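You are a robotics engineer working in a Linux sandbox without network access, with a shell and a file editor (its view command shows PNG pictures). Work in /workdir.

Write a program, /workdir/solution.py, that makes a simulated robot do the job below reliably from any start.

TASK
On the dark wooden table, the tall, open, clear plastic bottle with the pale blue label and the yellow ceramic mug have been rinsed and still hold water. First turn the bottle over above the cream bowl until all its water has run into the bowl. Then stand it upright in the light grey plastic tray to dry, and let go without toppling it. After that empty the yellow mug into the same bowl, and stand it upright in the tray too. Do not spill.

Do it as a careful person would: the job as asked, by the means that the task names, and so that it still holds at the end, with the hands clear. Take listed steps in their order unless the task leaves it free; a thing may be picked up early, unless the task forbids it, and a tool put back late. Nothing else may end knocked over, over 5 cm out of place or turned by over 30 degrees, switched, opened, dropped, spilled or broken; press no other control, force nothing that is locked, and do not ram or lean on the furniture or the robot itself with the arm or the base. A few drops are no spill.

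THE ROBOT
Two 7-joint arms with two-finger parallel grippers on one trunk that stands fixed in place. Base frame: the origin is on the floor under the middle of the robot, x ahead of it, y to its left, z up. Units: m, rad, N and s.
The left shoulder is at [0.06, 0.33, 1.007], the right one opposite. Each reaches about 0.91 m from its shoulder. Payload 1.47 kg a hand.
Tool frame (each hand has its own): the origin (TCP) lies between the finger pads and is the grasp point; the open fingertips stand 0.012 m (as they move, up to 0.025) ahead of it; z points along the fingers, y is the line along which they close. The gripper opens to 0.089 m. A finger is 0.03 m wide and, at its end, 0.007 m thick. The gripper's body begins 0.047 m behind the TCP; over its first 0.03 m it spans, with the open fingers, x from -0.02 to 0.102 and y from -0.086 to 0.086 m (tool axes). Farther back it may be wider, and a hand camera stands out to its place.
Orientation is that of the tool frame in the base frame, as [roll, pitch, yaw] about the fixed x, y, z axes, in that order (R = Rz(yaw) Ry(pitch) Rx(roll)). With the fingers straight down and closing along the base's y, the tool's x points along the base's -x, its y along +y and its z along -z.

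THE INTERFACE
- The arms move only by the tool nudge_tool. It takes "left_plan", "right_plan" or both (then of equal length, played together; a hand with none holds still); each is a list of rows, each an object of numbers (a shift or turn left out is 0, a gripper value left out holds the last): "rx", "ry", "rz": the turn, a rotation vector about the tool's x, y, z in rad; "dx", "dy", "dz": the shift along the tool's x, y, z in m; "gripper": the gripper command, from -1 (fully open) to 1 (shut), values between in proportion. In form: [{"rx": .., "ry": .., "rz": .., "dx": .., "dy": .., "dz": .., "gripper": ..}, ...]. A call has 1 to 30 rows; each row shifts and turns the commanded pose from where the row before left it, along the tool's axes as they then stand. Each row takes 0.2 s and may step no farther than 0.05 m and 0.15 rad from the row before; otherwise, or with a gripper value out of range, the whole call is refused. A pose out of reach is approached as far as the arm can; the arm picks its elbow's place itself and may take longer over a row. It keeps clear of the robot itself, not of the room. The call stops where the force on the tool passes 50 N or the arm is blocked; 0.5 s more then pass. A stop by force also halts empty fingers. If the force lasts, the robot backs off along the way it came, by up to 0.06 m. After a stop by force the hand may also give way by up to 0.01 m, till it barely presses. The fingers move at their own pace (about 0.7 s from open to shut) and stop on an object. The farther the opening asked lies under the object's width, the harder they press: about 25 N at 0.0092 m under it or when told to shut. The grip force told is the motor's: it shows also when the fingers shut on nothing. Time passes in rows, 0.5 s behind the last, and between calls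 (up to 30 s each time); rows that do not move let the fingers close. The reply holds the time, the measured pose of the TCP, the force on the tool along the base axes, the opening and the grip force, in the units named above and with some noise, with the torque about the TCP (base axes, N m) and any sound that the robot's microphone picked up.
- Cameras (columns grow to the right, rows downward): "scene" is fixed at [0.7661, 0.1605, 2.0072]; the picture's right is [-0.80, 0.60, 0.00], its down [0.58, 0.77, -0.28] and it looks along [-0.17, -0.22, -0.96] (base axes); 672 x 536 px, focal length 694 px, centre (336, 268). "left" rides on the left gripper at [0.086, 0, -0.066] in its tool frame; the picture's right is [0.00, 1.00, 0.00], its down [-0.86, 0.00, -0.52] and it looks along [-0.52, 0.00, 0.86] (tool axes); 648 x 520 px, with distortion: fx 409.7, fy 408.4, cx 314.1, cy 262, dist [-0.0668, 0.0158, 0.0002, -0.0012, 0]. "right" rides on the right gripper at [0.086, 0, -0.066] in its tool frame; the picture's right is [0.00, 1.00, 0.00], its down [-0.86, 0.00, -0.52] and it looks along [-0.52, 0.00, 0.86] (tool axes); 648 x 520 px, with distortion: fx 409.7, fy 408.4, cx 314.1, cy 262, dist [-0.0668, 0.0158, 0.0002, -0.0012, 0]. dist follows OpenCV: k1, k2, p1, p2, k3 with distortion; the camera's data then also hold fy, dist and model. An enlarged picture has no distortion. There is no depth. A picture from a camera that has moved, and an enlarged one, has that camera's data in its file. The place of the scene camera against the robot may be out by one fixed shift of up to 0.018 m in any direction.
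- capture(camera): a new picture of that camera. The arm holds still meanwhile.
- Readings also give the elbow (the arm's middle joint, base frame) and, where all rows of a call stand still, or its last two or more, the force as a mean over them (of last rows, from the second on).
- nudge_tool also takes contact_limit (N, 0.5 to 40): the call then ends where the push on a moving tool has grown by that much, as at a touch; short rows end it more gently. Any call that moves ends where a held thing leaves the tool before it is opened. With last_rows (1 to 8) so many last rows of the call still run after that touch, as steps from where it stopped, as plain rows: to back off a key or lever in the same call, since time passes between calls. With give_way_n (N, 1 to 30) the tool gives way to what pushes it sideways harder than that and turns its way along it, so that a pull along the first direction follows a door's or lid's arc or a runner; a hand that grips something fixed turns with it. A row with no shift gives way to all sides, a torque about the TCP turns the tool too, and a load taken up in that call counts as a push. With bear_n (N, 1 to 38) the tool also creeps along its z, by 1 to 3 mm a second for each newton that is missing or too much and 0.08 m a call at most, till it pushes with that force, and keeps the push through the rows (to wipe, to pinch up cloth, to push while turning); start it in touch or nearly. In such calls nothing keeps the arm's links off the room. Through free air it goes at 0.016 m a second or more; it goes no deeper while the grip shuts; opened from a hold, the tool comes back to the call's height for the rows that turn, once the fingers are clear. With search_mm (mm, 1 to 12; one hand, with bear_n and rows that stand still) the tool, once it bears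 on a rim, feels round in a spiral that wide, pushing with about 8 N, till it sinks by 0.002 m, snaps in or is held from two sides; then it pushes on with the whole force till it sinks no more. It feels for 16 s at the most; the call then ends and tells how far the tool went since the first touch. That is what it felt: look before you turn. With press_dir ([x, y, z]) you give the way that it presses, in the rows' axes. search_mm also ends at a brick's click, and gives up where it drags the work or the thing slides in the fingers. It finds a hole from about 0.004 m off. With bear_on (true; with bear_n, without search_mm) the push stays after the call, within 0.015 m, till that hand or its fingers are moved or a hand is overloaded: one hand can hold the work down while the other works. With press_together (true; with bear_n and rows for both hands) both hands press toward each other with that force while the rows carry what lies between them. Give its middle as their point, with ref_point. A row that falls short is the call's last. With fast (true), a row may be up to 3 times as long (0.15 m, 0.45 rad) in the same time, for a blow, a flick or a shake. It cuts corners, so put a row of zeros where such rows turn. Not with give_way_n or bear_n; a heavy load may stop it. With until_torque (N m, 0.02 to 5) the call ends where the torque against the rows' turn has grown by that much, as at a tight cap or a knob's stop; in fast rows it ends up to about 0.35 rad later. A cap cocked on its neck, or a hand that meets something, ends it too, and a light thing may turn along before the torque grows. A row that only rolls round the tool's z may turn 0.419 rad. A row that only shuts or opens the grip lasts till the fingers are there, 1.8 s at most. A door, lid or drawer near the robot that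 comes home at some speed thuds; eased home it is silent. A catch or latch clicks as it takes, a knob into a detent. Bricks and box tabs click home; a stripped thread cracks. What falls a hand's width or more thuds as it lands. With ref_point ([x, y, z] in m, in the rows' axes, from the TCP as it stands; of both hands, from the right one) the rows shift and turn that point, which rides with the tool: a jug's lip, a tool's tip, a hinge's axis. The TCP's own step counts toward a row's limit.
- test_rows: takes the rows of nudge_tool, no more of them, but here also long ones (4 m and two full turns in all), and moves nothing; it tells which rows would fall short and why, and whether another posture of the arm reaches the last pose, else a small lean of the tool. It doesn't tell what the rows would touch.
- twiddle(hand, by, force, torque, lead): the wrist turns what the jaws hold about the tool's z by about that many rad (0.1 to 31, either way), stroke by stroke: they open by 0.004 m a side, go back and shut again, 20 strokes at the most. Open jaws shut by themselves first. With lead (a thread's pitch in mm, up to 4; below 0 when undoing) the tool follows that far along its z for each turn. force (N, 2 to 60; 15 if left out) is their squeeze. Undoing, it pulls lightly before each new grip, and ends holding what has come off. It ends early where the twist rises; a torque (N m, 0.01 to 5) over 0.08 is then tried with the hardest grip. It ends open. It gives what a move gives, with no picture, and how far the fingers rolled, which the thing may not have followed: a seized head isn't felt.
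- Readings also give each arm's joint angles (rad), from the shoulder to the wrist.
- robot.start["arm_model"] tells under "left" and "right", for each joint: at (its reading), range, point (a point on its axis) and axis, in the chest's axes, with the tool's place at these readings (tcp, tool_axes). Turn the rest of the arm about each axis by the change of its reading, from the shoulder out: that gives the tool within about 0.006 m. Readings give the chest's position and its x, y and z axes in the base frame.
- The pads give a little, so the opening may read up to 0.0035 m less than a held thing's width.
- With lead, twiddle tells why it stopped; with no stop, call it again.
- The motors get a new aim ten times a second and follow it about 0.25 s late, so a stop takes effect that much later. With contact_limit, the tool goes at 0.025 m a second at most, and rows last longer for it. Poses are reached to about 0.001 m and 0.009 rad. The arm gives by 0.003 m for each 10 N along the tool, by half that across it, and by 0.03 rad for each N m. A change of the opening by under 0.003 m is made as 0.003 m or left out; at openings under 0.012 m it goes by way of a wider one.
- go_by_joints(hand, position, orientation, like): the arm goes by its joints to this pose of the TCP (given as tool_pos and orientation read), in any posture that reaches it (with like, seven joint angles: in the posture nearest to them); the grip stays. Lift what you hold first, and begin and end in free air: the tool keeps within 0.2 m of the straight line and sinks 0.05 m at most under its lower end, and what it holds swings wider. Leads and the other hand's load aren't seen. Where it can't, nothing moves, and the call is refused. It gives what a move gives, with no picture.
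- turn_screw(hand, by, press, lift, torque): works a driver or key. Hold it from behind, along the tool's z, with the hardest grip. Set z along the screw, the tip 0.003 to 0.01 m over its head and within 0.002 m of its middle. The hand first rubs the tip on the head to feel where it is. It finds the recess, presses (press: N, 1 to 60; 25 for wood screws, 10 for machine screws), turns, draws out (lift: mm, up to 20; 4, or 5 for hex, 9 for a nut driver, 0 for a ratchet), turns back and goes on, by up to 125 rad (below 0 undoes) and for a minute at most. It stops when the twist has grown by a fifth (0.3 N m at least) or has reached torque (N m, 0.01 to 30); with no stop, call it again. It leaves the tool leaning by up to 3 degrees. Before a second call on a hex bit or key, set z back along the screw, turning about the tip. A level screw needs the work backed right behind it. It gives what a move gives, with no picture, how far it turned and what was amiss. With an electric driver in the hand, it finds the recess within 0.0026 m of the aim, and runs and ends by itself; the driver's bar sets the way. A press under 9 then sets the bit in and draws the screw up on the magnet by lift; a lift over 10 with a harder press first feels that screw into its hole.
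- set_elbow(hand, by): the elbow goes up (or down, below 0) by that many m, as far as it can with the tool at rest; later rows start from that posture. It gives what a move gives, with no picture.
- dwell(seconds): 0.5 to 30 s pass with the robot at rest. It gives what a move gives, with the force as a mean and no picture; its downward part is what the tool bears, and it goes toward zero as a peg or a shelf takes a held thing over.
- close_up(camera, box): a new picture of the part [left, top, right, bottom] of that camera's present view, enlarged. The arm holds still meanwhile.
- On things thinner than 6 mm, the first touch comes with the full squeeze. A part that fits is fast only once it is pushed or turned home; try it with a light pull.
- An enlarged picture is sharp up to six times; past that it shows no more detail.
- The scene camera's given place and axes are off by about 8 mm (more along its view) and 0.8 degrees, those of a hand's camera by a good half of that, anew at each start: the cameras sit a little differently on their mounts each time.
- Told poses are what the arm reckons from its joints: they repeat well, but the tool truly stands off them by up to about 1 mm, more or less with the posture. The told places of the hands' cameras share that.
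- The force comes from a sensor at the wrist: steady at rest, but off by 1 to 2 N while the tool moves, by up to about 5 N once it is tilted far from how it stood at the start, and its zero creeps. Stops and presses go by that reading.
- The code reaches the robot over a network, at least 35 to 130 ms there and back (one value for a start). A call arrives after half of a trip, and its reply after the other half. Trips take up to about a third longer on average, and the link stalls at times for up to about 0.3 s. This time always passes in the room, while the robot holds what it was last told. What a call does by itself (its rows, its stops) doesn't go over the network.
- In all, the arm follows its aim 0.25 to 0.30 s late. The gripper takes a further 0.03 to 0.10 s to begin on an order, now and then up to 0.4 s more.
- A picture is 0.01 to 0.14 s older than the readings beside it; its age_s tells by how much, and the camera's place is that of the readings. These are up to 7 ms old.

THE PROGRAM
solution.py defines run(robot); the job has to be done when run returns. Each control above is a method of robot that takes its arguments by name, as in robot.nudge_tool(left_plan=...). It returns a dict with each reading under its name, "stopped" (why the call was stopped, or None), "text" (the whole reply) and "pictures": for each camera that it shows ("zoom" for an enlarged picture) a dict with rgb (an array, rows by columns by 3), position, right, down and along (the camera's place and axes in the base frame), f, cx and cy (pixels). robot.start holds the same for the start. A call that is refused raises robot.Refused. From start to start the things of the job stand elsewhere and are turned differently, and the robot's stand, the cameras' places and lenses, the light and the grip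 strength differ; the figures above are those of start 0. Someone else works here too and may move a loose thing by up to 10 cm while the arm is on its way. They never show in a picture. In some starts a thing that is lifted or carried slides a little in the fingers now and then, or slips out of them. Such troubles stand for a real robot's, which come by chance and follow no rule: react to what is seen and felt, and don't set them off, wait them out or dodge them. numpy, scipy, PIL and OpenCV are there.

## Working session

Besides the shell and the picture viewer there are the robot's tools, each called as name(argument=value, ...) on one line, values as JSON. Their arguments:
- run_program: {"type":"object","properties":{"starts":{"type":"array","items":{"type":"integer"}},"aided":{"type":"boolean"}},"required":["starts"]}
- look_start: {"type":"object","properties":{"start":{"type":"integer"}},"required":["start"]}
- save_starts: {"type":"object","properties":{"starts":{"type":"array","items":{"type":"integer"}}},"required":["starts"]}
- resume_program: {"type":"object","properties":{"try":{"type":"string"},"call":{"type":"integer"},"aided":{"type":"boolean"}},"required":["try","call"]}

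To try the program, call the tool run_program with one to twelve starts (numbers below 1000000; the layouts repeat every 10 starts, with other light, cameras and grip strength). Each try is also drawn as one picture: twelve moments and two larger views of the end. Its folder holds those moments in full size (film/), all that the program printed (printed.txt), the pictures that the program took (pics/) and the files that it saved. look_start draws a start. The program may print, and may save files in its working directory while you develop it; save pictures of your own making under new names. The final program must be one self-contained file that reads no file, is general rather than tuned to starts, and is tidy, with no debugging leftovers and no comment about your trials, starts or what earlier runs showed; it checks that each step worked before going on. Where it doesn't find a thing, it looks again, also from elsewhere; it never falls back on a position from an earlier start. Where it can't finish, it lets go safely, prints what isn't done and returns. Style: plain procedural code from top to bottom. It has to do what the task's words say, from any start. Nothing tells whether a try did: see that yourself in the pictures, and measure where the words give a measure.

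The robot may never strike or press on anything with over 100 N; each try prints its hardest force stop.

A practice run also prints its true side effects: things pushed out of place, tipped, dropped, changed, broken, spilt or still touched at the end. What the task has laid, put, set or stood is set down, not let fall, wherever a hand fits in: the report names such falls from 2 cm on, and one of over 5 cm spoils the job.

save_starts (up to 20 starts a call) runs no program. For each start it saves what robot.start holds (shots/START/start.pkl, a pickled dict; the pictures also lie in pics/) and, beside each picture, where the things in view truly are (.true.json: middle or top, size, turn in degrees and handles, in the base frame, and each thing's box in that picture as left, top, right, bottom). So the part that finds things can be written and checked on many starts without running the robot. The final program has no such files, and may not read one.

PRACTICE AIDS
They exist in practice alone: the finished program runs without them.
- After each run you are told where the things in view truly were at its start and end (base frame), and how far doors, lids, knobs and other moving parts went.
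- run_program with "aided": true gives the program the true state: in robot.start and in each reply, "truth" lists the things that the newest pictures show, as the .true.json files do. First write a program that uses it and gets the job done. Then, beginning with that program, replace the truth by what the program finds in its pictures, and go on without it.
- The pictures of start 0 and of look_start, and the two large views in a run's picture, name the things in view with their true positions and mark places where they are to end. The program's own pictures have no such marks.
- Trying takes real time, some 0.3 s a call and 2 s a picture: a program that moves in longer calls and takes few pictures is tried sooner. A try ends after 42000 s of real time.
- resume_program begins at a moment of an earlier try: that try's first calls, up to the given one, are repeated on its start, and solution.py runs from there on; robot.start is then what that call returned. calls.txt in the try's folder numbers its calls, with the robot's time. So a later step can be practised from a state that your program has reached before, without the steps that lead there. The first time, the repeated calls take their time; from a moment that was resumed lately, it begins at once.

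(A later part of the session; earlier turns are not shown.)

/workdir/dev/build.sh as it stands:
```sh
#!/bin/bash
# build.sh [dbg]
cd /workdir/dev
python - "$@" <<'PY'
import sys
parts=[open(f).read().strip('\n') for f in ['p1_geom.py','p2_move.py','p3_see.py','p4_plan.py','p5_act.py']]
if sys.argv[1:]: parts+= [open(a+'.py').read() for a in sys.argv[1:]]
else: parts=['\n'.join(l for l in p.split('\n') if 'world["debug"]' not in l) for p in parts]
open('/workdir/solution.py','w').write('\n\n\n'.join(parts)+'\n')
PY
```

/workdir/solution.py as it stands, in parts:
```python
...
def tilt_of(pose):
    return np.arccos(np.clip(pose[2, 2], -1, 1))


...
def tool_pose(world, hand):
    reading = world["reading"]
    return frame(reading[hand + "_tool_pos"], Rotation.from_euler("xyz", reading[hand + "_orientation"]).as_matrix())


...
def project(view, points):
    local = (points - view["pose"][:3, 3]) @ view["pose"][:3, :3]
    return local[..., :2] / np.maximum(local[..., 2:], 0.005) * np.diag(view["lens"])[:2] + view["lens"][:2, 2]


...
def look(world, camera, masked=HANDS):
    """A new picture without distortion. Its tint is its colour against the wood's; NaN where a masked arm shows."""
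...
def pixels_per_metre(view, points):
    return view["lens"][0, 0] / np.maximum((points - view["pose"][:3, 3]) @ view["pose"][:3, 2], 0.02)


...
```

run_program(starts=[60,61,62,63,64,65,66,67,68,69,70,71])

```text
start 60: the program ran to its end; ended at 255 s after 169 calls; force stops 0; side effects: none; picture: runs/016_start60/film.png
truly, at the start (base frame, m): rubbing alcohol bottle middle [0.725, 0.214, 1.059], turned -16.0 degrees; prep bowl middle [0.782, -0.203, 0.978], turned -51.0 degrees; takeout tray middle [0.528, 0.168, 0.967], turned 12.0 degrees; yellow mug middle [0.57, -0.189, 0.998], turned -90.0 degrees; iron heat dial middle [0.65, 0.496, 1.063], turned to 0.0 degrees (shut 0.0, open 270.0)
truly, at the end (base frame, m): rubbing alcohol bottle middle [0.57, 0.193, 1.063], turned -37.0 degrees; prep bowl middle [0.782, -0.203, 0.978], turned -51.0 degrees; takeout tray middle [0.528, 0.168, 0.967], turned 12.0 degrees; yellow mug middle [0.5, 0.146, 1.002], turned -45.0 degrees; iron heat dial middle [0.65, 0.496, 1.063], turned to 0.0 degrees (shut 0.0, open 270.0); steam iron middle [0.647, 0.494, 1.092], turned 22.0 degrees
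truly, parts that move: iron heat dial turns from 0 (shut) to 270 (open) degrees: 0 at the start, 0 to 0 on the way, 0 at the end; spray starch bottle trigger turns from 0 (shut) to 20 (open) degrees: -0 at the start, -0 to -0 on the way, -0 at the end
Trying again: the bottle slid in the fingers
Done: the bottle is emptied into the bowl.
Done: the bottle stands in the tray.
Done: the mug is emptied into the bowl.
Done: the mug stands in the tray.

start 61: the program ran to its end; ended at 204 s after 136 calls; force stops 0; side effects: none; picture: runs/016_start61/film.png
truly, at the start (base frame, m): rubbing alcohol bottle middle [0.715, 0.22, 1.059], turned 161.0 degrees; prep bowl middle [0.719, -0.155, 0.978], turned 46.0 degrees; takeout tray middle [0.524, 0.172, 0.967], turned -91.0 degrees; yellow mug middle [0.57, -0.189, 0.998], turned -90.0 degrees; iron heat dial middle [0.65, 0.496, 1.063], turned to 0.0 degrees (shut 0.0, open 270.0)
truly, at the end (base frame, m): rubbing alcohol bottle middle [0.539, 0.217, 1.063], turned 176.0 degrees; prep bowl middle [0.719, -0.155, 0.978], turned 46.0 degrees; takeout tray middle [0.524, 0.172, 0.967], turned -91.0 degrees; yellow mug middle [0.528, 0.117, 1.002], turned -31.0 degrees; iron heat dial middle [0.65, 0.496, 1.063], turned to 0.0 degrees (shut 0.0, open 270.0); steam iron middle [0.647, 0.494, 1.092], turned 22.0 degrees
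truly, parts that move: iron heat dial turns from 0 (shut) to 270 (open) degrees: 0 at the start, 0 to 0 on the way, 0 at the end; spray starch bottle trigger turns from 0 (shut) to 20 (open) degrees: -0 at the start, -0 to -0 on the way, -0 at the end
Done: the bottle is emptied into the bowl.
Done: the bottle stands in the tray.
Done: the mug is emptied into the bowl.
Done: the mug stands in the tray.

start 62: the program ran to its end; ended at 195 s after 127 calls; force stops 0; side effects: none; picture: runs/016_start62/film.png
truly, at the start (base frame, m): rubbing alcohol bottle middle [0.716, 0.295, 1.059], turned -173.0 degrees; prep bowl middle [0.662, -0.064, 0.978], turned -59.0 degrees; takeout tray middle [0.52, 0.22, 0.967], turned -90.0 degrees; yellow mug middle [0.52, -0.139, 0.998], turned -90.0 degrees
truly, at the end (base frame, m): rubbing alcohol bottle middle [0.521, 0.271, 1.063], turned -165.0 degrees; prep bowl middle [0.662, -0.064, 0.978], turned -59.0 degrees; takeout tray middle [0.52, 0.22, 0.967], turned -90.0 degrees; yellow mug middle [0.529, 0.166, 1.002], turned -31.0 degrees; iron heat dial middle [0.6, 0.546, 1.063], turned to 0.0 degrees (shut 0.0, open 270.0); steam iron middle [0.597, 0.545, 1.092], turned 22.0 degrees
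truly, parts that move: iron heat dial turns from 0 (shut) to 270 (open) degrees: 0 at the start, 0 to 0 on the way, 0 at the end; spray starch bottle trigger turns from 0 (shut) to 20 (open) degrees: -0 at the start, -0 to -0 on the way, -0 at the end
Done: the bottle is emptied into the bowl.
Done: the bottle stands in the tray.
Done: the mug is emptied into the bowl.
Done: the mug stands in the tray.

start 63: the program ran to its end; ended at 199 s after 130 calls; force stops 0; side effects: none; picture: runs/016_start63/film.png
truly, at the start (base frame, m): rubbing alcohol bottle middle [0.677, -0.026, 1.059], turned -109.0 degrees; prep bowl middle [0.734, -0.218, 0.978], turned -173.0 degrees; takeout tray middle [0.533, 0.22, 0.967], turned -121.0 degrees; yellow mug middle [0.57, -0.189, 0.998], turned -90.0 degrees
truly, at the end (base frame, m): rubbing alcohol bottle middle [0.571, 0.253, 1.063], turned -84.0 degrees; prep bowl middle [0.734, -0.218, 0.978], turned -173.0 degrees; takeout tray middle [0.533, 0.22, 0.967], turned -121.0 degrees; yellow mug middle [0.517, 0.17, 1.002], turned -58.0 degrees; iron heat dial middle [0.65, 0.496, 1.063], turned to 0.0 degrees (shut 0.0, open 270.0); steam iron middle [0.647, 0.494, 1.092], turned 22.0 degrees
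truly, parts that move: iron heat dial turns from 0 (shut) to 270 (open) degrees: 0 at the start, 0 to 0 on the way, 0 at the end; spray starch bottle trigger turns from 0 (shut) to 20 (open) degrees: -0 at the start, -0 to -0 on the way, -0 at the end
Done: the bottle is emptied into the bowl.
Done: the bottle stands in the tray.
Done: the mug is emptied into the bowl.
Done: the mug stands in the tray.

start 64: the program ran to its end; ended at 201 s after 129 calls; force stops 0; side effects: none; picture: runs/016_start64/film.png
truly, at the start (base frame, m): rubbing alcohol bottle middle [0.78, 0.226, 1.059], turned -109.0 degrees; prep bowl middle [0.729, -0.146, 0.978], turned -148.0 degrees; takeout tray middle [0.536, 0.222, 0.967], turned 100.0 degrees; yellow mug middle [0.57, -0.189, 0.998], turned -90.0 degrees
truly, at the end (base frame, m): rubbing alcohol bottle middle [0.544, 0.275, 1.063], turned -76.0 degrees; prep bowl middle [0.729, -0.146, 0.978], turned -148.0 degrees; takeout tray middle [0.536, 0.222, 0.967], turned 100.0 degrees; yellow mug middle [0.556, 0.17, 1.002], turned -23.0 degrees; iron heat dial middle [0.65, 0.496, 1.063], turned to 0.0 degrees (shut 0.0, open 270.0); steam iron middle [0.647, 0.494, 1.092], turned 22.0 degrees
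truly, parts that move: iron heat dial turns from 0 (shut) to 270 (open) degrees: 0 at the start, 0 to 0 on the way, 0 at the end; spray starch bottle trigger turns from 0 (shut) to 20 (open) degrees: -0 at the start, -0 to -0 on the way, -0 at the end
Done: the bottle is emptied into the bowl.
Done: the bottle stands in the tray.
Done: the mug is emptied into the bowl.
Done: the mug stands in the tray.

start 65: the program ran to its end; ended at 241 s after 160 calls; force stops 0; side effects: none; picture: runs/016_start65/film.png
truly, at the start (base frame, m): rubbing alcohol bottle middle [0.796, 0.197, 1.059], turned 72.0 degrees; prep bowl middle [0.772, -0.244, 0.978], turned 59.0 degrees; takeout tray middle [0.553, 0.135, 0.967], turned 82.0 degrees; yellow mug middle [0.62, -0.239, 0.998], turned -90.0 degrees
truly, at the end (base frame, m): rubbing alcohol bottle middle [0.574, 0.184, 1.063], turned 80.0 degrees; prep bowl middle [0.772, -0.244, 0.978], turned 59.0 degrees; takeout tray middle [0.553, 0.135, 0.967], turned 82.0 degrees; yellow mug middle [0.556, 0.083, 1.002], turned -38.0 degrees; iron heat dial middle [0.7, 0.446, 1.063], turned to 0.0 degrees (shut 0.0, open 270.0); steam iron middle [0.697, 0.444, 1.092], turned 22.0 degrees
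truly, parts that move: iron heat dial turns from 0 (shut) to 270 (open) degrees: 0 at the start, 0 to 0 on the way, 0 at the end; spray starch bottle trigger turns from 0 (shut) to 20 (open) degrees: -0 at the start, -0 to -0 on the way, -0 at the end
Done: the bottle is emptied into the bowl.
Done: the bottle stands in the tray.
Done: the mug is emptied into the bowl.
Done: the mug stands in the tray.

start 66: the program ran to its end; ended at 192 s after 130 calls; force stops 0; side effects: none; picture: runs/016_start66/film.png
truly, at the start (base frame, m): rubbing alcohol bottle middle [0.775, 0.289, 1.059], turned 36.0 degrees; prep bowl middle [0.729, -0.111, 0.978], turned -64.0 degrees; takeout tray middle [0.529, 0.258, 0.967], turned 14.0 degrees; yellow mug middle [0.57, -0.139, 0.998], turned -90.0 degrees
truly, at the end (base frame, m): rubbing alcohol bottle middle [0.579, 0.27, 1.063], turned 36.0 degrees; prep bowl middle [0.729, -0.111, 0.978], turned -64.0 degrees; takeout tray middle [0.529, 0.258, 0.967], turned 14.0 degrees; yellow mug middle [0.51, 0.24, 1.002], turned -31.0 degrees; iron heat dial middle [0.65, 0.546, 1.063], turned to 0.0 degrees (shut 0.0, open 270.0)
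truly, parts that move: iron heat dial turns from 0 (shut) to 270 (open) degrees: 0 at the start, 0 to 0 on the way, 0 at the end; spray starch bottle trigger turns from 0 (shut) to 20 (open) degrees: -0 at the start, -0 to -0 on the way, -0 at the end
Done: the bottle is emptied into the bowl.
Done: the bottle stands in the tray.
Done: the mug is emptied into the bowl.
Done: the mug stands in the tray.

start 67: the program ran to its end; ended at 200 s after 138 calls; force stops 0; side effects: none; picture: runs/016_start67/film.png
truly, at the start (base frame, m): rubbing alcohol bottle middle [0.816, 0.178, 1.059], turned 179.0 degrees; prep bowl middle [0.766, -0.187, 0.978], turned -66.0 degrees; takeout tray middle [0.59, 0.143, 0.967], turned -107.0 degrees; yellow mug middle [0.62, -0.239, 0.998], turned -90.0 degrees
truly, at the end (base frame, m): rubbing alcohol bottle middle [0.616, 0.187, 1.063], turned -165.0 degrees; prep bowl middle [0.766, -0.187, 0.978], turned -66.0 degrees; takeout tray middle [0.59, 0.143, 0.967], turned -107.0 degrees; yellow mug middle [0.577, 0.09, 1.002], turned -49.0 degrees; iron heat dial middle [0.7, 0.446, 1.063], turned to 0.0 degrees (shut 0.0, open 270.0); steam iron middle [0.697, 0.445, 1.092], turned 22.0 degrees
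truly, parts that move: iron heat dial turns from 0 (shut) to 270 (open) degrees: 0 at the start, 0 to 0 on the way, 0 at the end; spray starch bottle trigger turns from 0 (shut) to 20 (open) degrees: -0 at the start, -0 to -0 on the way, -0 at the end
Done: the bottle is emptied into the bowl.
Done: the bottle stands in the tray.
Done: the mug is emptied into the bowl.
Done: the mug stands in the tray.

start 68: the program ran to its end; ended at 194 s after 128 calls; force stops 0; side effects: none; picture: runs/016_start68/film.png
truly, at the start (base frame, m): rubbing alcohol bottle middle [0.678, 0.338, 1.059], turned 5.0 degrees; prep bowl middle [0.74, -0.128, 0.978], turned -92.0 degrees; takeout tray middle [0.571, 0.166, 0.967], turned -102.0 degrees; yellow mug middle [0.62, -0.189, 0.998], turned -90.0 degrees
truly, at the end (base frame, m): rubbing alcohol bottle middle [0.597, 0.21, 1.063], turned -12.0 degrees; prep bowl middle [0.74, -0.128, 0.978], turned -92.0 degrees; takeout tray middle [0.571, 0.166, 0.967], turned -102.0 degrees; yellow mug middle [0.566, 0.111, 1.002], turned -37.0 degrees; iron heat dial middle [0.7, 0.496, 1.063], turned to 0.0 degrees (shut 0.0, open 270.0)
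truly, parts that move: iron heat dial turns from 0 (shut) to 270 (open) degrees: 0 at the start, 0 to 0 on the way, 0 at the end; spray starch bottle trigger turns from 0 (shut) to 20 (open) degrees: -0 at the start, -0 to -0 on the way, -0 at the end
Done: the bottle is emptied into the bowl.
Done: the bottle stands in the tray.
Done: the mug is emptied into the bowl.
Done: the mug stands in the tray.

start 69: the program ran to its end; ended at 240 s after 161 calls; force stops 0; side effects: none; picture: runs/016_start69/film.png
truly, at the start (base frame, m): rubbing alcohol bottle middle [0.782, 0.212, 1.059], turned 72.0 degrees; prep bowl middle [0.808, -0.234, 0.978], turned 122.0 degrees; takeout tray middle [0.589, 0.212, 0.967], turned -79.0 degrees; yellow mug middle [0.62, -0.189, 0.998], turned -90.0 degrees
truly, at the end (base frame, m): rubbing alcohol bottle middle [0.592, 0.263, 1.063], turned 87.0 degrees; prep bowl middle [0.808, -0.234, 0.978], turned 122.0 degrees; takeout tray middle [0.589, 0.212, 0.967], turned -79.0 degrees; yellow mug middle [0.603, 0.158, 1.002], turned -29.0 degrees; iron heat dial middle [0.7, 0.496, 1.063], turned to 0.0 degrees (shut 0.0, open 270.0)
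truly, parts that move: iron heat dial turns from 0 (shut) to 270 (open) degrees: 0 at the start, 0 to 0 on the way, 0 at the end; spray starch bottle trigger turns from 0 (shut) to 20 (open) degrees: -0 at the start, -0 to -0 on the way, -0 at the end
Done: the bottle is emptied into the bowl.
Done: the bottle stands in the tray.
Done: the mug is emptied into the bowl.
Done: the mug stands in the tray.

start 70: the program ran to its end; ended at 247 s after 173 calls; force stops 0; side effects: none; picture: runs/016_start70/film.png
truly, at the start (base frame, m): rubbing alcohol bottle middle [0.725, 0.214, 1.059], turned -16.0 degrees; prep bowl middle [0.782, -0.203, 0.978], turned -51.0 degrees; takeout tray middle [0.528, 0.168, 0.967], turned 12.0 degrees; yellow mug middle [0.57, -0.189, 0.998], turned -90.0 degrees
truly, at the end (base frame, m): rubbing alcohol bottle middle [0.575, 0.193, 1.063], turned -32.0 degrees; prep bowl middle [0.782, -0.203, 0.978], turned -51.0 degrees; takeout tray middle [0.528, 0.168, 0.967], turned 12.0 degrees; yellow mug middle [0.504, 0.146, 1.002], turned -37.0 degrees; iron heat dial middle [0.65, 0.496, 1.063], turned to 0.0 degrees (shut 0.0, open 270.0); steam iron middle [0.647, 0.494, 1.092], turned 22.0 degrees
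truly, parts that move: iron heat dial turns from 0 (shut) to 270 (open) degrees: 0 at the start, 0 to 0 on the way, 0 at the end; spray starch bottle trigger turns from 0 (shut) to 20 (open) degrees: -0 at the start, -0 to -0 on the way, -0 at the end
Done: the bottle is emptied into the bowl.
Done: the bottle stands in the tray.
Done: the mug is emptied into the bowl.
Done: the mug stands in the tray.

start 71: the program ran to its end; ended at 187 s after 128 calls; force stops 0; side effects: none; picture: runs/016_start71/film.png
truly, at the start (base frame, m): rubbing alcohol bottle middle [0.715, 0.22, 1.059], turned 161.0 degrees; prep bowl middle [0.719, -0.155, 0.978], turned 46.0 degrees; takeout tray middle [0.524, 0.172, 0.967], turned -91.0 degrees; yellow mug middle [0.57, -0.189, 0.998], turned -90.0 degrees; iron heat dial middle [0.65, 0.496, 1.063], turned to 0.0 degrees (shut 0.0, open 270.0)
truly, at the end (base frame, m): rubbing alcohol bottle middle [0.538, 0.217, 1.063], turned -180.0 degrees; prep bowl middle [0.719, -0.155, 0.978], turned 46.0 degrees; takeout tray middle [0.524, 0.172, 0.967], turned -91.0 degrees; yellow mug middle [0.532, 0.117, 1.002], turned -36.0 degrees; iron heat dial middle [0.65, 0.496, 1.063], turned to 0.0 degrees (shut 0.0, open 270.0); steam iron middle [0.647, 0.494, 1.092], turned 22.0 degrees
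truly, parts that move: iron heat dial turns from 0 (shut) to 270 (open) degrees: 0 at the start, 0 to 0 on the way, 0 at the end; spray starch bottle trigger turns from 0 (shut) to 20 (open) degrees: -0 at the start, -0 to -0 on the way, -0 at the end
Done: the bottle is emptied into the bowl.
Done: the bottle stands in the tray.
Done: the mug is emptied into the bowl.
Done: the mug stands in the tray.
```

```bash
cd /workdir/dev; ls ../runs/016_start60 ../runs/016_start60/film; ls ../runs/016_start60/pics | tail -12; cat ../runs/016_start60/pics/$(ls ../runs/016_start60/pics | grep json | tail -1) | head -c 600
```

```text
../runs/016_start60:
calls.txt
film
film.png
pics
printed.txt
solution.py

../runs/016_start60/film:
00_0s.png
01_35s.png
02_60s.png
03_96s.png
04_117s.png
05_149s.png
06_177s.png
07_195s.png
08_216s.png
09_232s.png
10_254s.png
11_255s.png
170_right.json
170_right.png
171_scene.json
171_scene.png
184_scene.json
184_scene.png
185_scene.json
185_scene.png
186_scene.json
186_scene.png
187_scene.json
187_scene.png
{"position": [0.6624, 0.236, 2.1379], "right": [-0.5895, 0.8078, 0.0], "down": [0.7864, 0.5739, -0.2286], "along": [-0.1847, -0.1348, -0.9735], "f": 497.7, "cx": 336.0, "cy": 268.0, "age_s": 0.098}
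```

View /workdir/runs/016_start60/film.png

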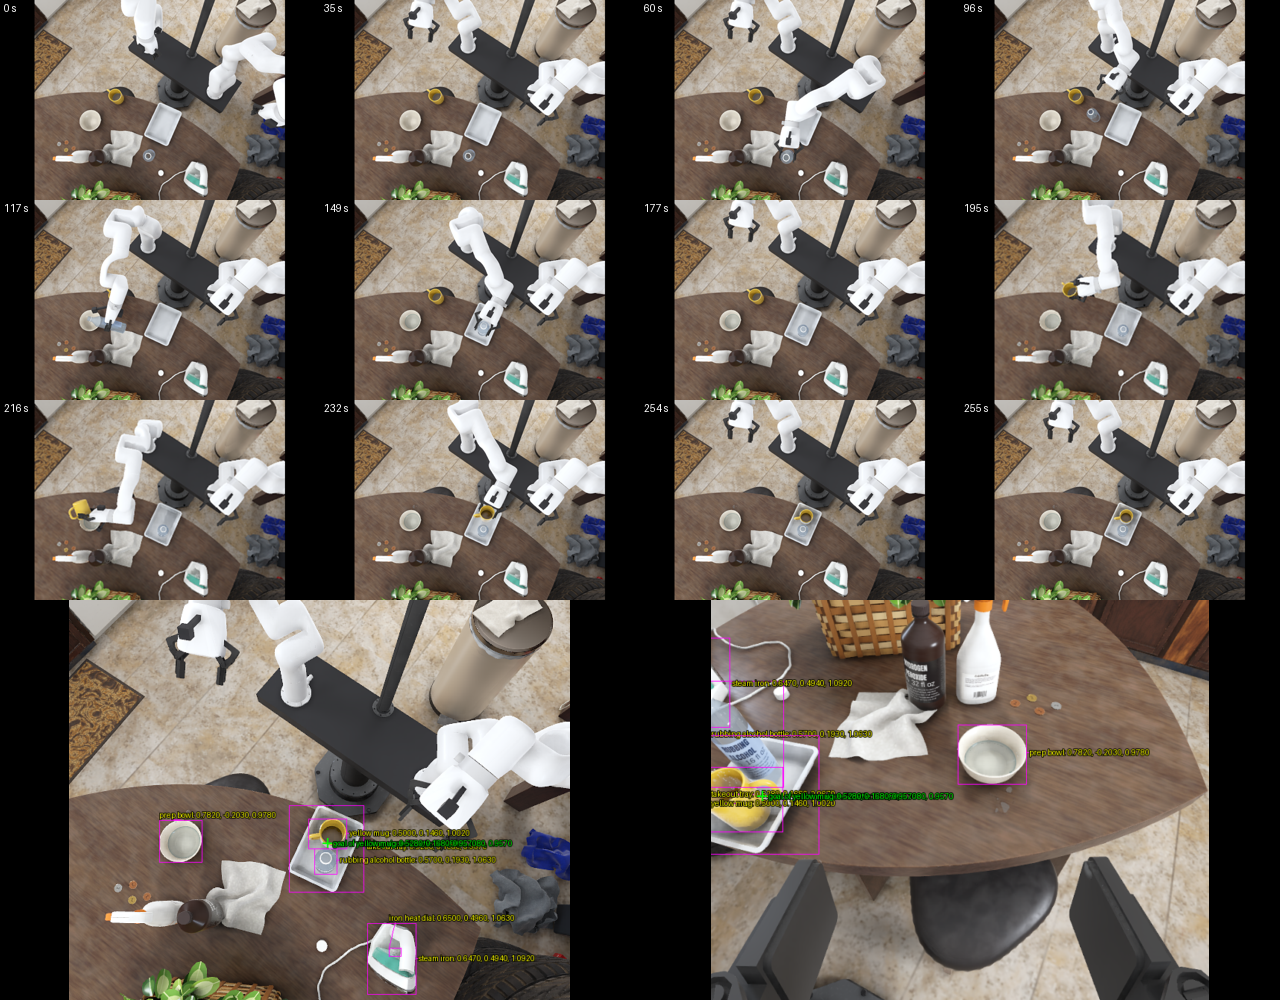

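```bash
cd /workdir/dev && cat > ends.py <<'EOF'
import cv2,numpy as np,glob,sys
ims=[]
for d in sorted(glob.glob(f'/workdir/runs/{sys.argv[1]}_start*'),key=lambda d:int(d.split('start')[-1])):
    f=cv2.imread(d+'/film.png'); im=f[640:900,711:1141].copy(); cv2.putText(im,d.split('start')[-1],(340,250),0,0.6,(255,255,255),2); ims.append(im)
ims+=[ims[0]*0]*(-len(ims)%3)
cv2.imwrite('/workdir/view/s1.png',np.vstack([np.hstack(ims[k:k+3]) for k in range(0,len(ims),3)]))
EOF
python ends.py 016
```

```text
(no output)
```

View /workdir/view/s1.png

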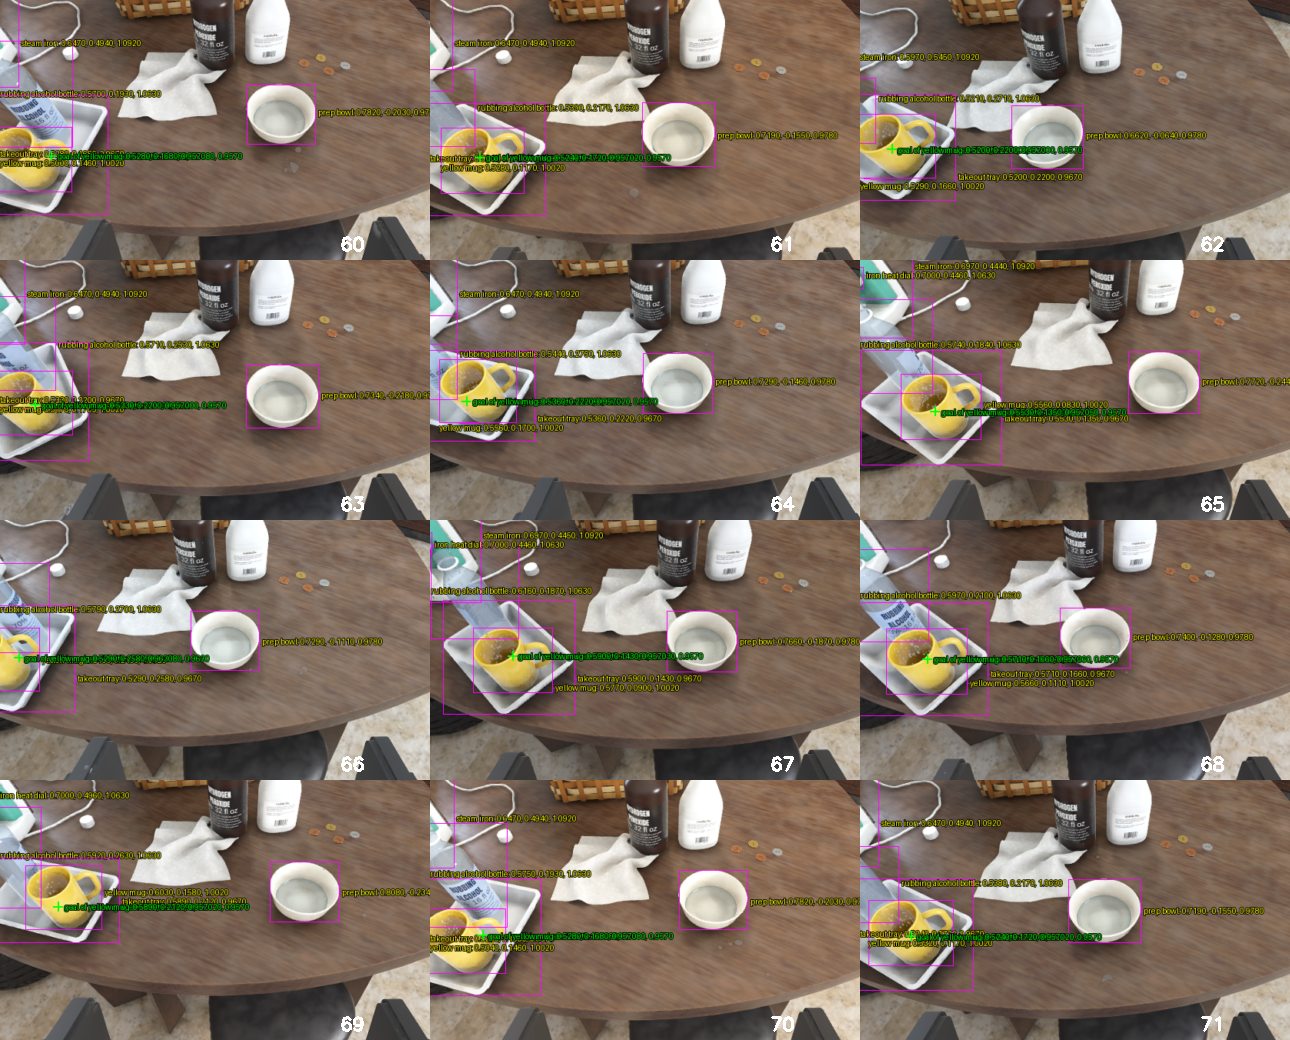

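```bash
cd /workdir/runs/016_start60 && cut -c1-110 calls.txt | sed -n '66,112p' | awk '{printf "%s | ", $0} NR%3==0{print ""}' | cut -c1-260; ls pics | grep png | tr '\n' ' '
```

```text
66 101.7 s nudge_tool | 67 103.4 s nudge_tool | 68 106.1 s nudge_tool | 
69 106.2 s capture | 70 106.5 s capture | 71 106.7 s capture | 
72 107.0 s capture | 73 108.2 s test_rows | 74 110.3 s nudge_tool | 
75 110.5 s capture | 76 112.4 s nudge_tool | 77 112.5 s capture | 
78 112.8 s capture | 79 113.1 s capture | 80 113.4 s capture | 
81 117.0 s nudge_tool | 82 117.1 s capture | 83 121.9 s nudge_tool | 
84 126.4 s nudge_tool | 85 129.7 s nudge_tool | 86 133.3 s nudge_tool | 
87 140.0 s nudge_tool | 88 140.1 s capture | 89 141.3 s test_rows | 
90 143.9 s nudge_tool | 91 144.1 s capture | 92 146.6 s nudge_tool | 
93 146.7 s capture | 94 146.9 s capture | 95 148.4 s nudge_tool | 
96 148.5 s capture | 97 149.6 s test_rows | 98 150.9 s nudge_tool | 
99 151.0 s capture | 100 152.4 s nudge_tool | 101 152.5 s capture | 
102 152.8 s capture | 103 153.1 s capture | 104 155.4 s nudge_tool | 
105 160.1 s nudge_tool | 106 163.2 s nudge_tool | 107 164.3 s dwell | 
108 165.9 s nudge_tool | 109 166.3 s test_rows | 110 169.0 s nudge_tool | 
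111 171.7 s nudge_tool | 112 172.1 s test_rows | 
000_left.png 000_right.png 000_scene.png 010_left.png 013_left.png 015_left.png 017_left.png 020_right.png 022_right.png 024_right.png 027_right.png 028_scene.png 029_scene.png 030_scene.png 033_scene.png 035_scene.png 037_left.png 039_left.png 044_left.png 045_scene.png 046_right.png 048_right.png 065_scene.png 066_scene.png 069_scene.png 071_scene.png 073_right.png 075_right.png 080_right.png 081_scene.png 082_left.png 083_scene.png 086_scene.png 088_scene.png 089_left.png 090_right.png 091_right.png 093_scene.png 101_scene.png 104_scene.png 106_scene.png 107_right.png 109_scene.png 112_scene.png 114_scene.png 115_right.png 116_scene.png 130_scene.png 131_scene.png 132_scene.png 133_scene.png 136_scene.png 138_scene.png 140_right.png 142_right.png 147_right.png 148_scene.png 149_left.png 152_scene.png 154_scene.png 155_right.png 157_scene.png 164_scene.png 167_scene.png 169_scene.png 170_right.png 171_scene.png 184_scene.png 185_scene.png 186_scene.png 187_scene.png 
```

```bash
cd /workdir/dev && python - <<'EOF'
import cv2,numpy as np
d='/workdir/runs/016_start60/pics/'
ims=[]
for n in ['080_right','090_right','107_right','115_right','142_right','170_right']:
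    im=cv2.resize(cv2.imread(d+n+'.png'),None,fx=0.6,fy=0.6,interpolation=cv2.INTER_AREA); cv2.putText(im,n,(5,15),0,0.5,(0,0,255),2); ims.append(im)
row=[]
for n in ['071_scene','130_scene','187_scene']:
    im=cv2.resize(cv2.imread(d+n+'.png')[255:375,90:240],(389,312),interpolation=cv2.INTER_CUBIC); cv2.putText(im,n,(5,15),0,0.5,(0,0,255),2); ims.append(im)
cv2.imwrite('/workdir/view/s1.png',np.vstack([np.hstack(ims[k:k+3]) for k in (0,3,6)]))
EOF
```

```text
(no output)
```

View /workdir/view/s1.png

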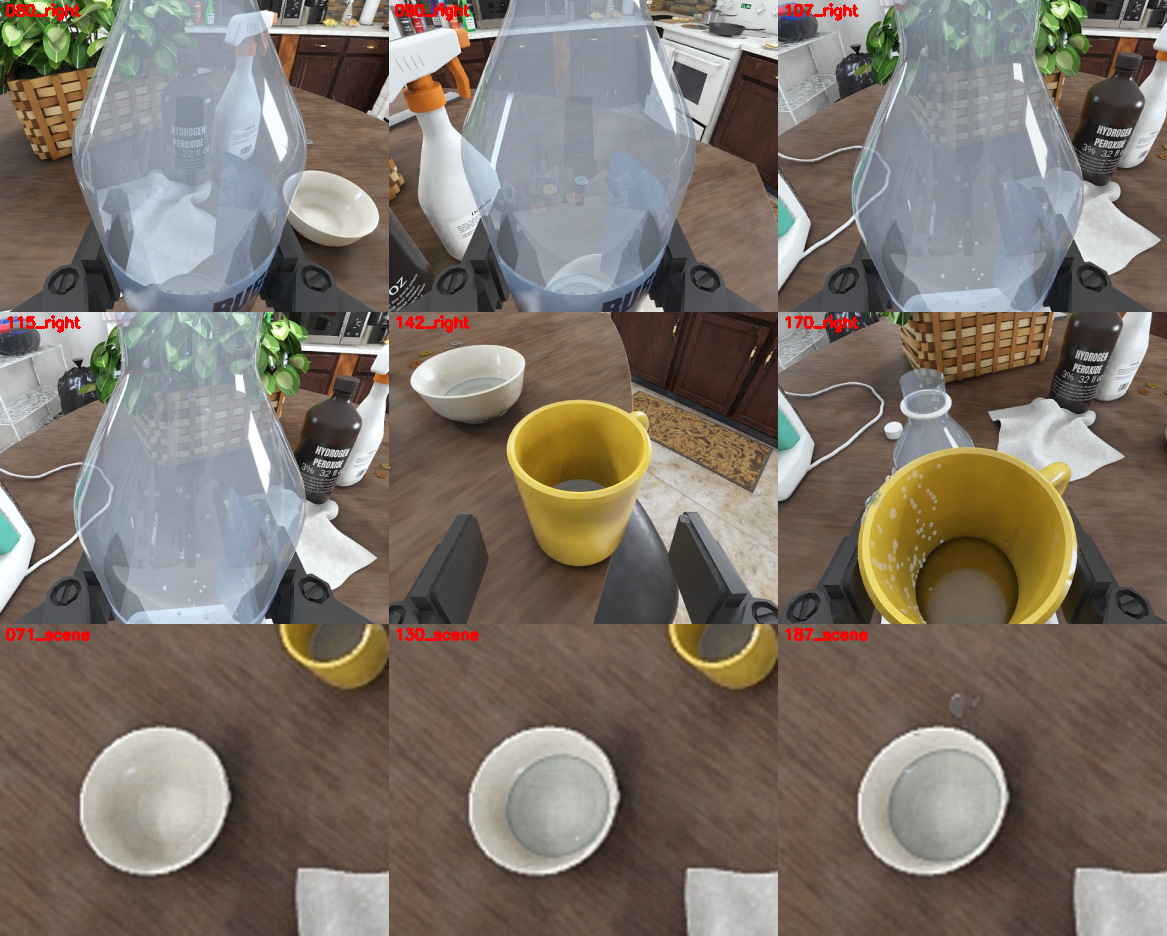

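```bash
cd /workdir/dev; cat > watch.py <<'EOF'
# ---- close-ups of the mug's pour for development
_move0=move; _W=dict(n=0)
def _shot(w,tag):
    c=w['things']['bowl'][:3,3]+[0,0,0.07]
    for cam in ('left','scene'):
        v=look(w,cam); u=project(v,c[None])[0]; r=0.15*pixels_per_metre(v,c[None])[0]; h,wd=v['rgb'].shape[:2]
        x=int(np.clip(u[0]-r,0,wd-2*r-1)); y=int(np.clip(u[1]-0.8*r,0,h-1.6*r-1))
        p=w['robot'].close_up(camera=cam,box=[x,y,int(x+2*r),int(y+1.6*r)])['pictures']['zoom']
        cv2.imwrite(f"w_{cam}_{_W['n']:02d}_{tag}.png",p['rgb'][...,::-1])
    _W['n']+=1
def move(w,hand,path,speed=0.15,spin=0.5):
    if w['held'].get(hand)=='mug' and (spin in (0.13,0.3) or len(path)==18):
        for part in np.array_split(path,{0.13:len(path),0.3:1,0.5:3}[spin]):
            _move0(w,hand,part,speed,spin); _shot(w,f"{np.degrees(tilt_of(tool_pose(w,hand)@w['hold'])):.0f}")
    else: _move0(w,hand,path,speed,spin)
EOF
./build.sh dbg watch
```

```text
(no output)
```

run_program(starts=[60], aided=true)

```text
start 60: the program ran to its end; ended at 315 s after 259 calls; force stops 0; side effects: none; picture: runs/017_start60/film.png
truly, at the start (base frame, m): rubbing alcohol bottle middle [0.725, 0.214, 1.059], turned -16.0 degrees; prep bowl middle [0.782, -0.203, 0.978], turned -51.0 degrees; takeout tray middle [0.528, 0.168, 0.967], turned 12.0 degrees; yellow mug middle [0.57, -0.189, 0.998], turned -90.0 degrees; iron heat dial middle [0.65, 0.496, 1.063], turned to 0.0 degrees (shut 0.0, open 270.0)
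truly, at the end (base frame, m): rubbing alcohol bottle middle [0.573, 0.194, 1.063], turned -34.0 degrees; prep bowl middle [0.782, -0.203, 0.978], turned -51.0 degrees; takeout tray middle [0.529, 0.168, 0.967], turned 12.0 degrees; yellow mug middle [0.511, 0.148, 1.002], turned -44.0 degrees; iron heat dial middle [0.65, 0.496, 1.063], turned to 0.0 degrees (shut 0.0, open 270.0); steam iron middle [0.647, 0.494, 1.092], turned 22.0 degrees
truly, parts that move: iron heat dial turns from 0 (shut) to 270 (open) degrees: 0 at the start, 0 to 0 on the way, 0 at the end; spray starch bottle trigger turns from 0 (shut) to 20 (open) degrees: -0 at the start, -0 to -0 on the way, -0 at the end
Trying again: the mug slid in the fingers
Trying again: the mug touched sooner than it should
Trying again: the mug slid in the fingers
Done: the bottle is emptied into the bowl.
Done: the bottle stands in the tray.
Done: the mug is emptied into the bowl.
Done: the mug stands in the tray.
```

```bash
cd /workdir/dev && ./build.sh && grep -h "~hold\|!! \|inhand" ../runs/017_start60/log.txt | sed -E 's/q\[[^]]*\]//; s/F\[[^]]*\]//; s/stopped in.*inhand/STOP inhand/' | cut -c1-130 | sed -n '14,70p'; python - <<'EOF'
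import cv2,numpy as np,glob
rows=[]
for cam in('left','scene'):
    ims=[]
    for f in sorted(glob.glob(f'/workdir/runs/017_start60/w_{cam}*')):
        im=cv2.resize(cv2.imread(f),(300,240),interpolation=cv2.INTER_AREA); cv2.putText(im,f.split('_')[-1][:-4],(5,15),0,0.5,(0,0,255),2); ims.append(im)
    ims+=[ims[0]*0]*(-len(ims)%5); rows+=[np.hstack(ims[k:k+5]) for k in range(0,len(ims),5)]
cv2.imwrite('/workdir/view/s1.png',np.vstack(rows))
EOF
```

```text
  ~hold bottle sag 2 pitch -0
 80 t115 r 14 [ 0.746 -0.074  1.083]   op 0.0585 27.6   inhand [-0.468  0.069 -0.805] tilt 64 vs 64
 82 t120 r 20 [ 0.744 -0.069  1.054]   op 0.0585 27.2   inhand [-0.007  0.009 -1.712] tilt 92 vs 92
 83 t125 r 19 [ 0.75  -0.089  1.091]   op 0.0585 26.4   inhand [-0.329  0.375 -0.817] tilt 119 vs 119
 84 t128 r 13 [ 0.765 -0.148  1.135]   op 0.0585 26.2   inhand [-0.116  0.564 -1.579] tilt 155 vs 155
 85 t132 r 15 [ 0.765 -0.148  1.135]   op 0.0585 27.4   inhand [-0.343  0.358 -1.66 ] tilt 155 vs 155
 86 t139 r 30 [ 0.771 -0.168  1.167]   op 0.0581 25.6   inhand [-0.096  0.384 -2.046] tilt 0 vs 0
 89 t142 r 10 [0.659 0.04  1.171]   op 0.0581 25.3   inhand [-0.085  0.095 -1.889] tilt 0 vs 0
 91 t145 r 8 [0.575 0.194 1.174]   op 0.0581 25.5   inhand [-0.636 -0.22  -2.265] tilt 0 vs 0
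  ~hold bottle sag 2 pitch -1
 95 t148 r 8 [0.574 0.194 1.093]   op 0.0581 25.3   inhand [-0.685 -0.149 -1.762] tilt 0 vs 0
 96 t153 r 20 [0.575 0.194 1.064]   op 0.0581 25.5   inhand [-0.288 -0.055 -1.816] tilt 0 vs 0
 97 t155 r 20 [0.575 0.194 1.054]   op 0.0581 25.7 STOP inhand [-0.398 -0.173 -1.964] tilt 0 vs 0
121 t187 r 10 [ 0.566 -0.165  1.138]   op 0.0785 28.1   inhand [-22.747   0.48    7.422] tilt 0 vs 0
  ~hold mug sag 20 pitch 0
  !! pour ['right', 'mug'] the mug slid in the fingers
123 t189 r 4 [ 0.565 -0.165  1.157]   op 0.0785 27.9   inhand [-3.976 -0.693  2.074] tilt 0 vs 0
  ~hold mug sag 0 pitch -0
128 t193 r 6 [ 0.67  -0.217  1.154]   op 0.0785 27.5   inhand [-4.042  0.137  2.142] tilt 0 vs 0
130 t195 r 5 [ 0.747 -0.253  1.153]   op 0.0779 27.0   inhand [-8.639  0.888  3.2  ] tilt 2 vs 0
  ~hold mug sag 3 pitch 0
133 t199 r 10 [ 0.748 -0.251  1.125]   op 0.0779 26.5   inhand [-7.721  0.608  3.271] tilt 42 vs 42
135 t202 r 7 [ 0.75  -0.249  1.109]   op 0.0779 27.1   inhand [-8.1    0.764  2.954] tilt 49 vs 49
140 t204 r 7 [ 0.751 -0.246  1.095]   op 0.0779 26.9   inhand [-8.014  1.305  3.642] tilt 57 vs 57
145 t207 r 7 [ 0.752 -0.242  1.085]   op 0.0779 26.8   inhand [-8.434  0.035  2.947] tilt 63 vs 63
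150 t210 r 7 [ 0.755 -0.238  1.081]   op 0.0779 26.3   inhand [-8.53   0.375  3.279] tilt 70 vs 71
155 t213 r 7 [ 0.757 -0.235  1.084]   op 0.0779 27.1   inhand [-8.33   0.958  3.746] tilt 77 vs 78
160 t215 r 7 [ 0.759 -0.232  1.085]   op 0.0779 26.4   inhand [-7.678  0.867  3.125] tilt 84 vs 85
165 t218 r 7 [ 0.761 -0.227  1.088]   op 0.0779 26.3   inhand [-8.132  1.024  2.907] tilt 91 vs 92
170 t221 r 7 [ 0.764 -0.222  1.089]   op 0.0779 26.0   inhand [-8.869  0.854  2.92 ] tilt 99 vs 99
175 t224 r 9 [ 0.771 -0.211  1.089]   op 0.0779 26.2   inhand [-5.523 -0.443  5.753] tilt 117 vs 120
180 t228 r 15 [ 0.771 -0.212  1.089]   op 0.0779 27.5   inhand [-5.383 -0.292  5.729] tilt 117 vs 120
181 t231 r 9 [ 0.759 -0.231  1.085]   op 0.0779 26.5   inhand [-5.792 -0.254  5.805] tilt 83 vs 85
186 t234 r 10 [ 0.749 -0.25   1.125]   op 0.0779 26.4   inhand [-5.599 -0.199  4.766] tilt 40 vs 43
191 t238 r 10 [ 0.746 -0.254  1.152]   op 0.0779 26.5   inhand [-6.87  -0.267  7.585] tilt 8 vs 0
198 t242 r 12 [ 0.594 -0.017  1.157]   op 0.0779 26.9   inhand [-7.121 -0.547  7.456] tilt 8 vs 0
200 t245 r 9 [0.482 0.16  1.16 ]   op 0.0779 26.3   inhand [-11.736   0.21    6.816] tilt 7 vs 0
  ~hold mug sag 7 pitch -0
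204 t248 r 7 [0.481 0.159 1.08 ]   op 0.0779 26.7   inhand [-11.176  -0.093   6.872] tilt 7 vs 0
205 t252 r 20 [0.481 0.159 1.058]   op 0.0779 25.8 STOP inhand [-11.498   0.033   6.252] tilt 7 vs 0
  !! set_down ['right', 'mug'] the mug touched sooner than it should
  !! stand_in_tray ['right', 'mug'] the mug touched sooner than it should
207 t256 r 10 [0.481 0.159 1.174]   op 0.0779 26.6   inhand [ 4.855 -0.427  1.325] tilt 7 vs 0
210 t258 r 3 [0.48  0.159 1.176]   op 0.0779 26.6   inhand [ 5.047 -0.336  0.955] tilt 7 vs 0
212 t260 r 3 [0.481 0.16  1.178]   op 0.0779 26.5   inhand [ 4.951 -0.336  0.985] tilt 7 vs 0
  ~hold mug sag -11 pitch 0
  !! stand_in_tray ['right', 'mug'] the mug slid in the fingers
215 t262 r 3 [0.481 0.16  1.163]   op 0.0779 26.6   inhand [-4.846 -0.251  4.829] tilt 6 vs 0
218 t264 r 3 [0.481 0.16  1.165]   op 0.0779 26.5   inhand [-5.157  0.014  4.783] tilt 6 vs 0
220 t265 r 3 [0.482 0.159 1.168]   op 0.0779 27.0   inhand [-4.857  0.104  3.892] tilt 7 vs 0
  ~hold mug sag -0 pitch -0
223 t268 r 8 [0.481 0.159 1.087]   op 0.0779 26.7   inhand [-4.53  -0.245  4.189] tilt 7 vs 1
224 t273 r 20 [0.48  0.159 1.058]   op 0.0779 27.2   inhand [-5.603  0.07   3.798] tilt 7 vs 0
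225 t274 r 20 [0.481 0.16  1.058]   op 0.0779 26.5 STOP inhand [-5.417  0.293  4.21 ] tilt 7 vs 1
```

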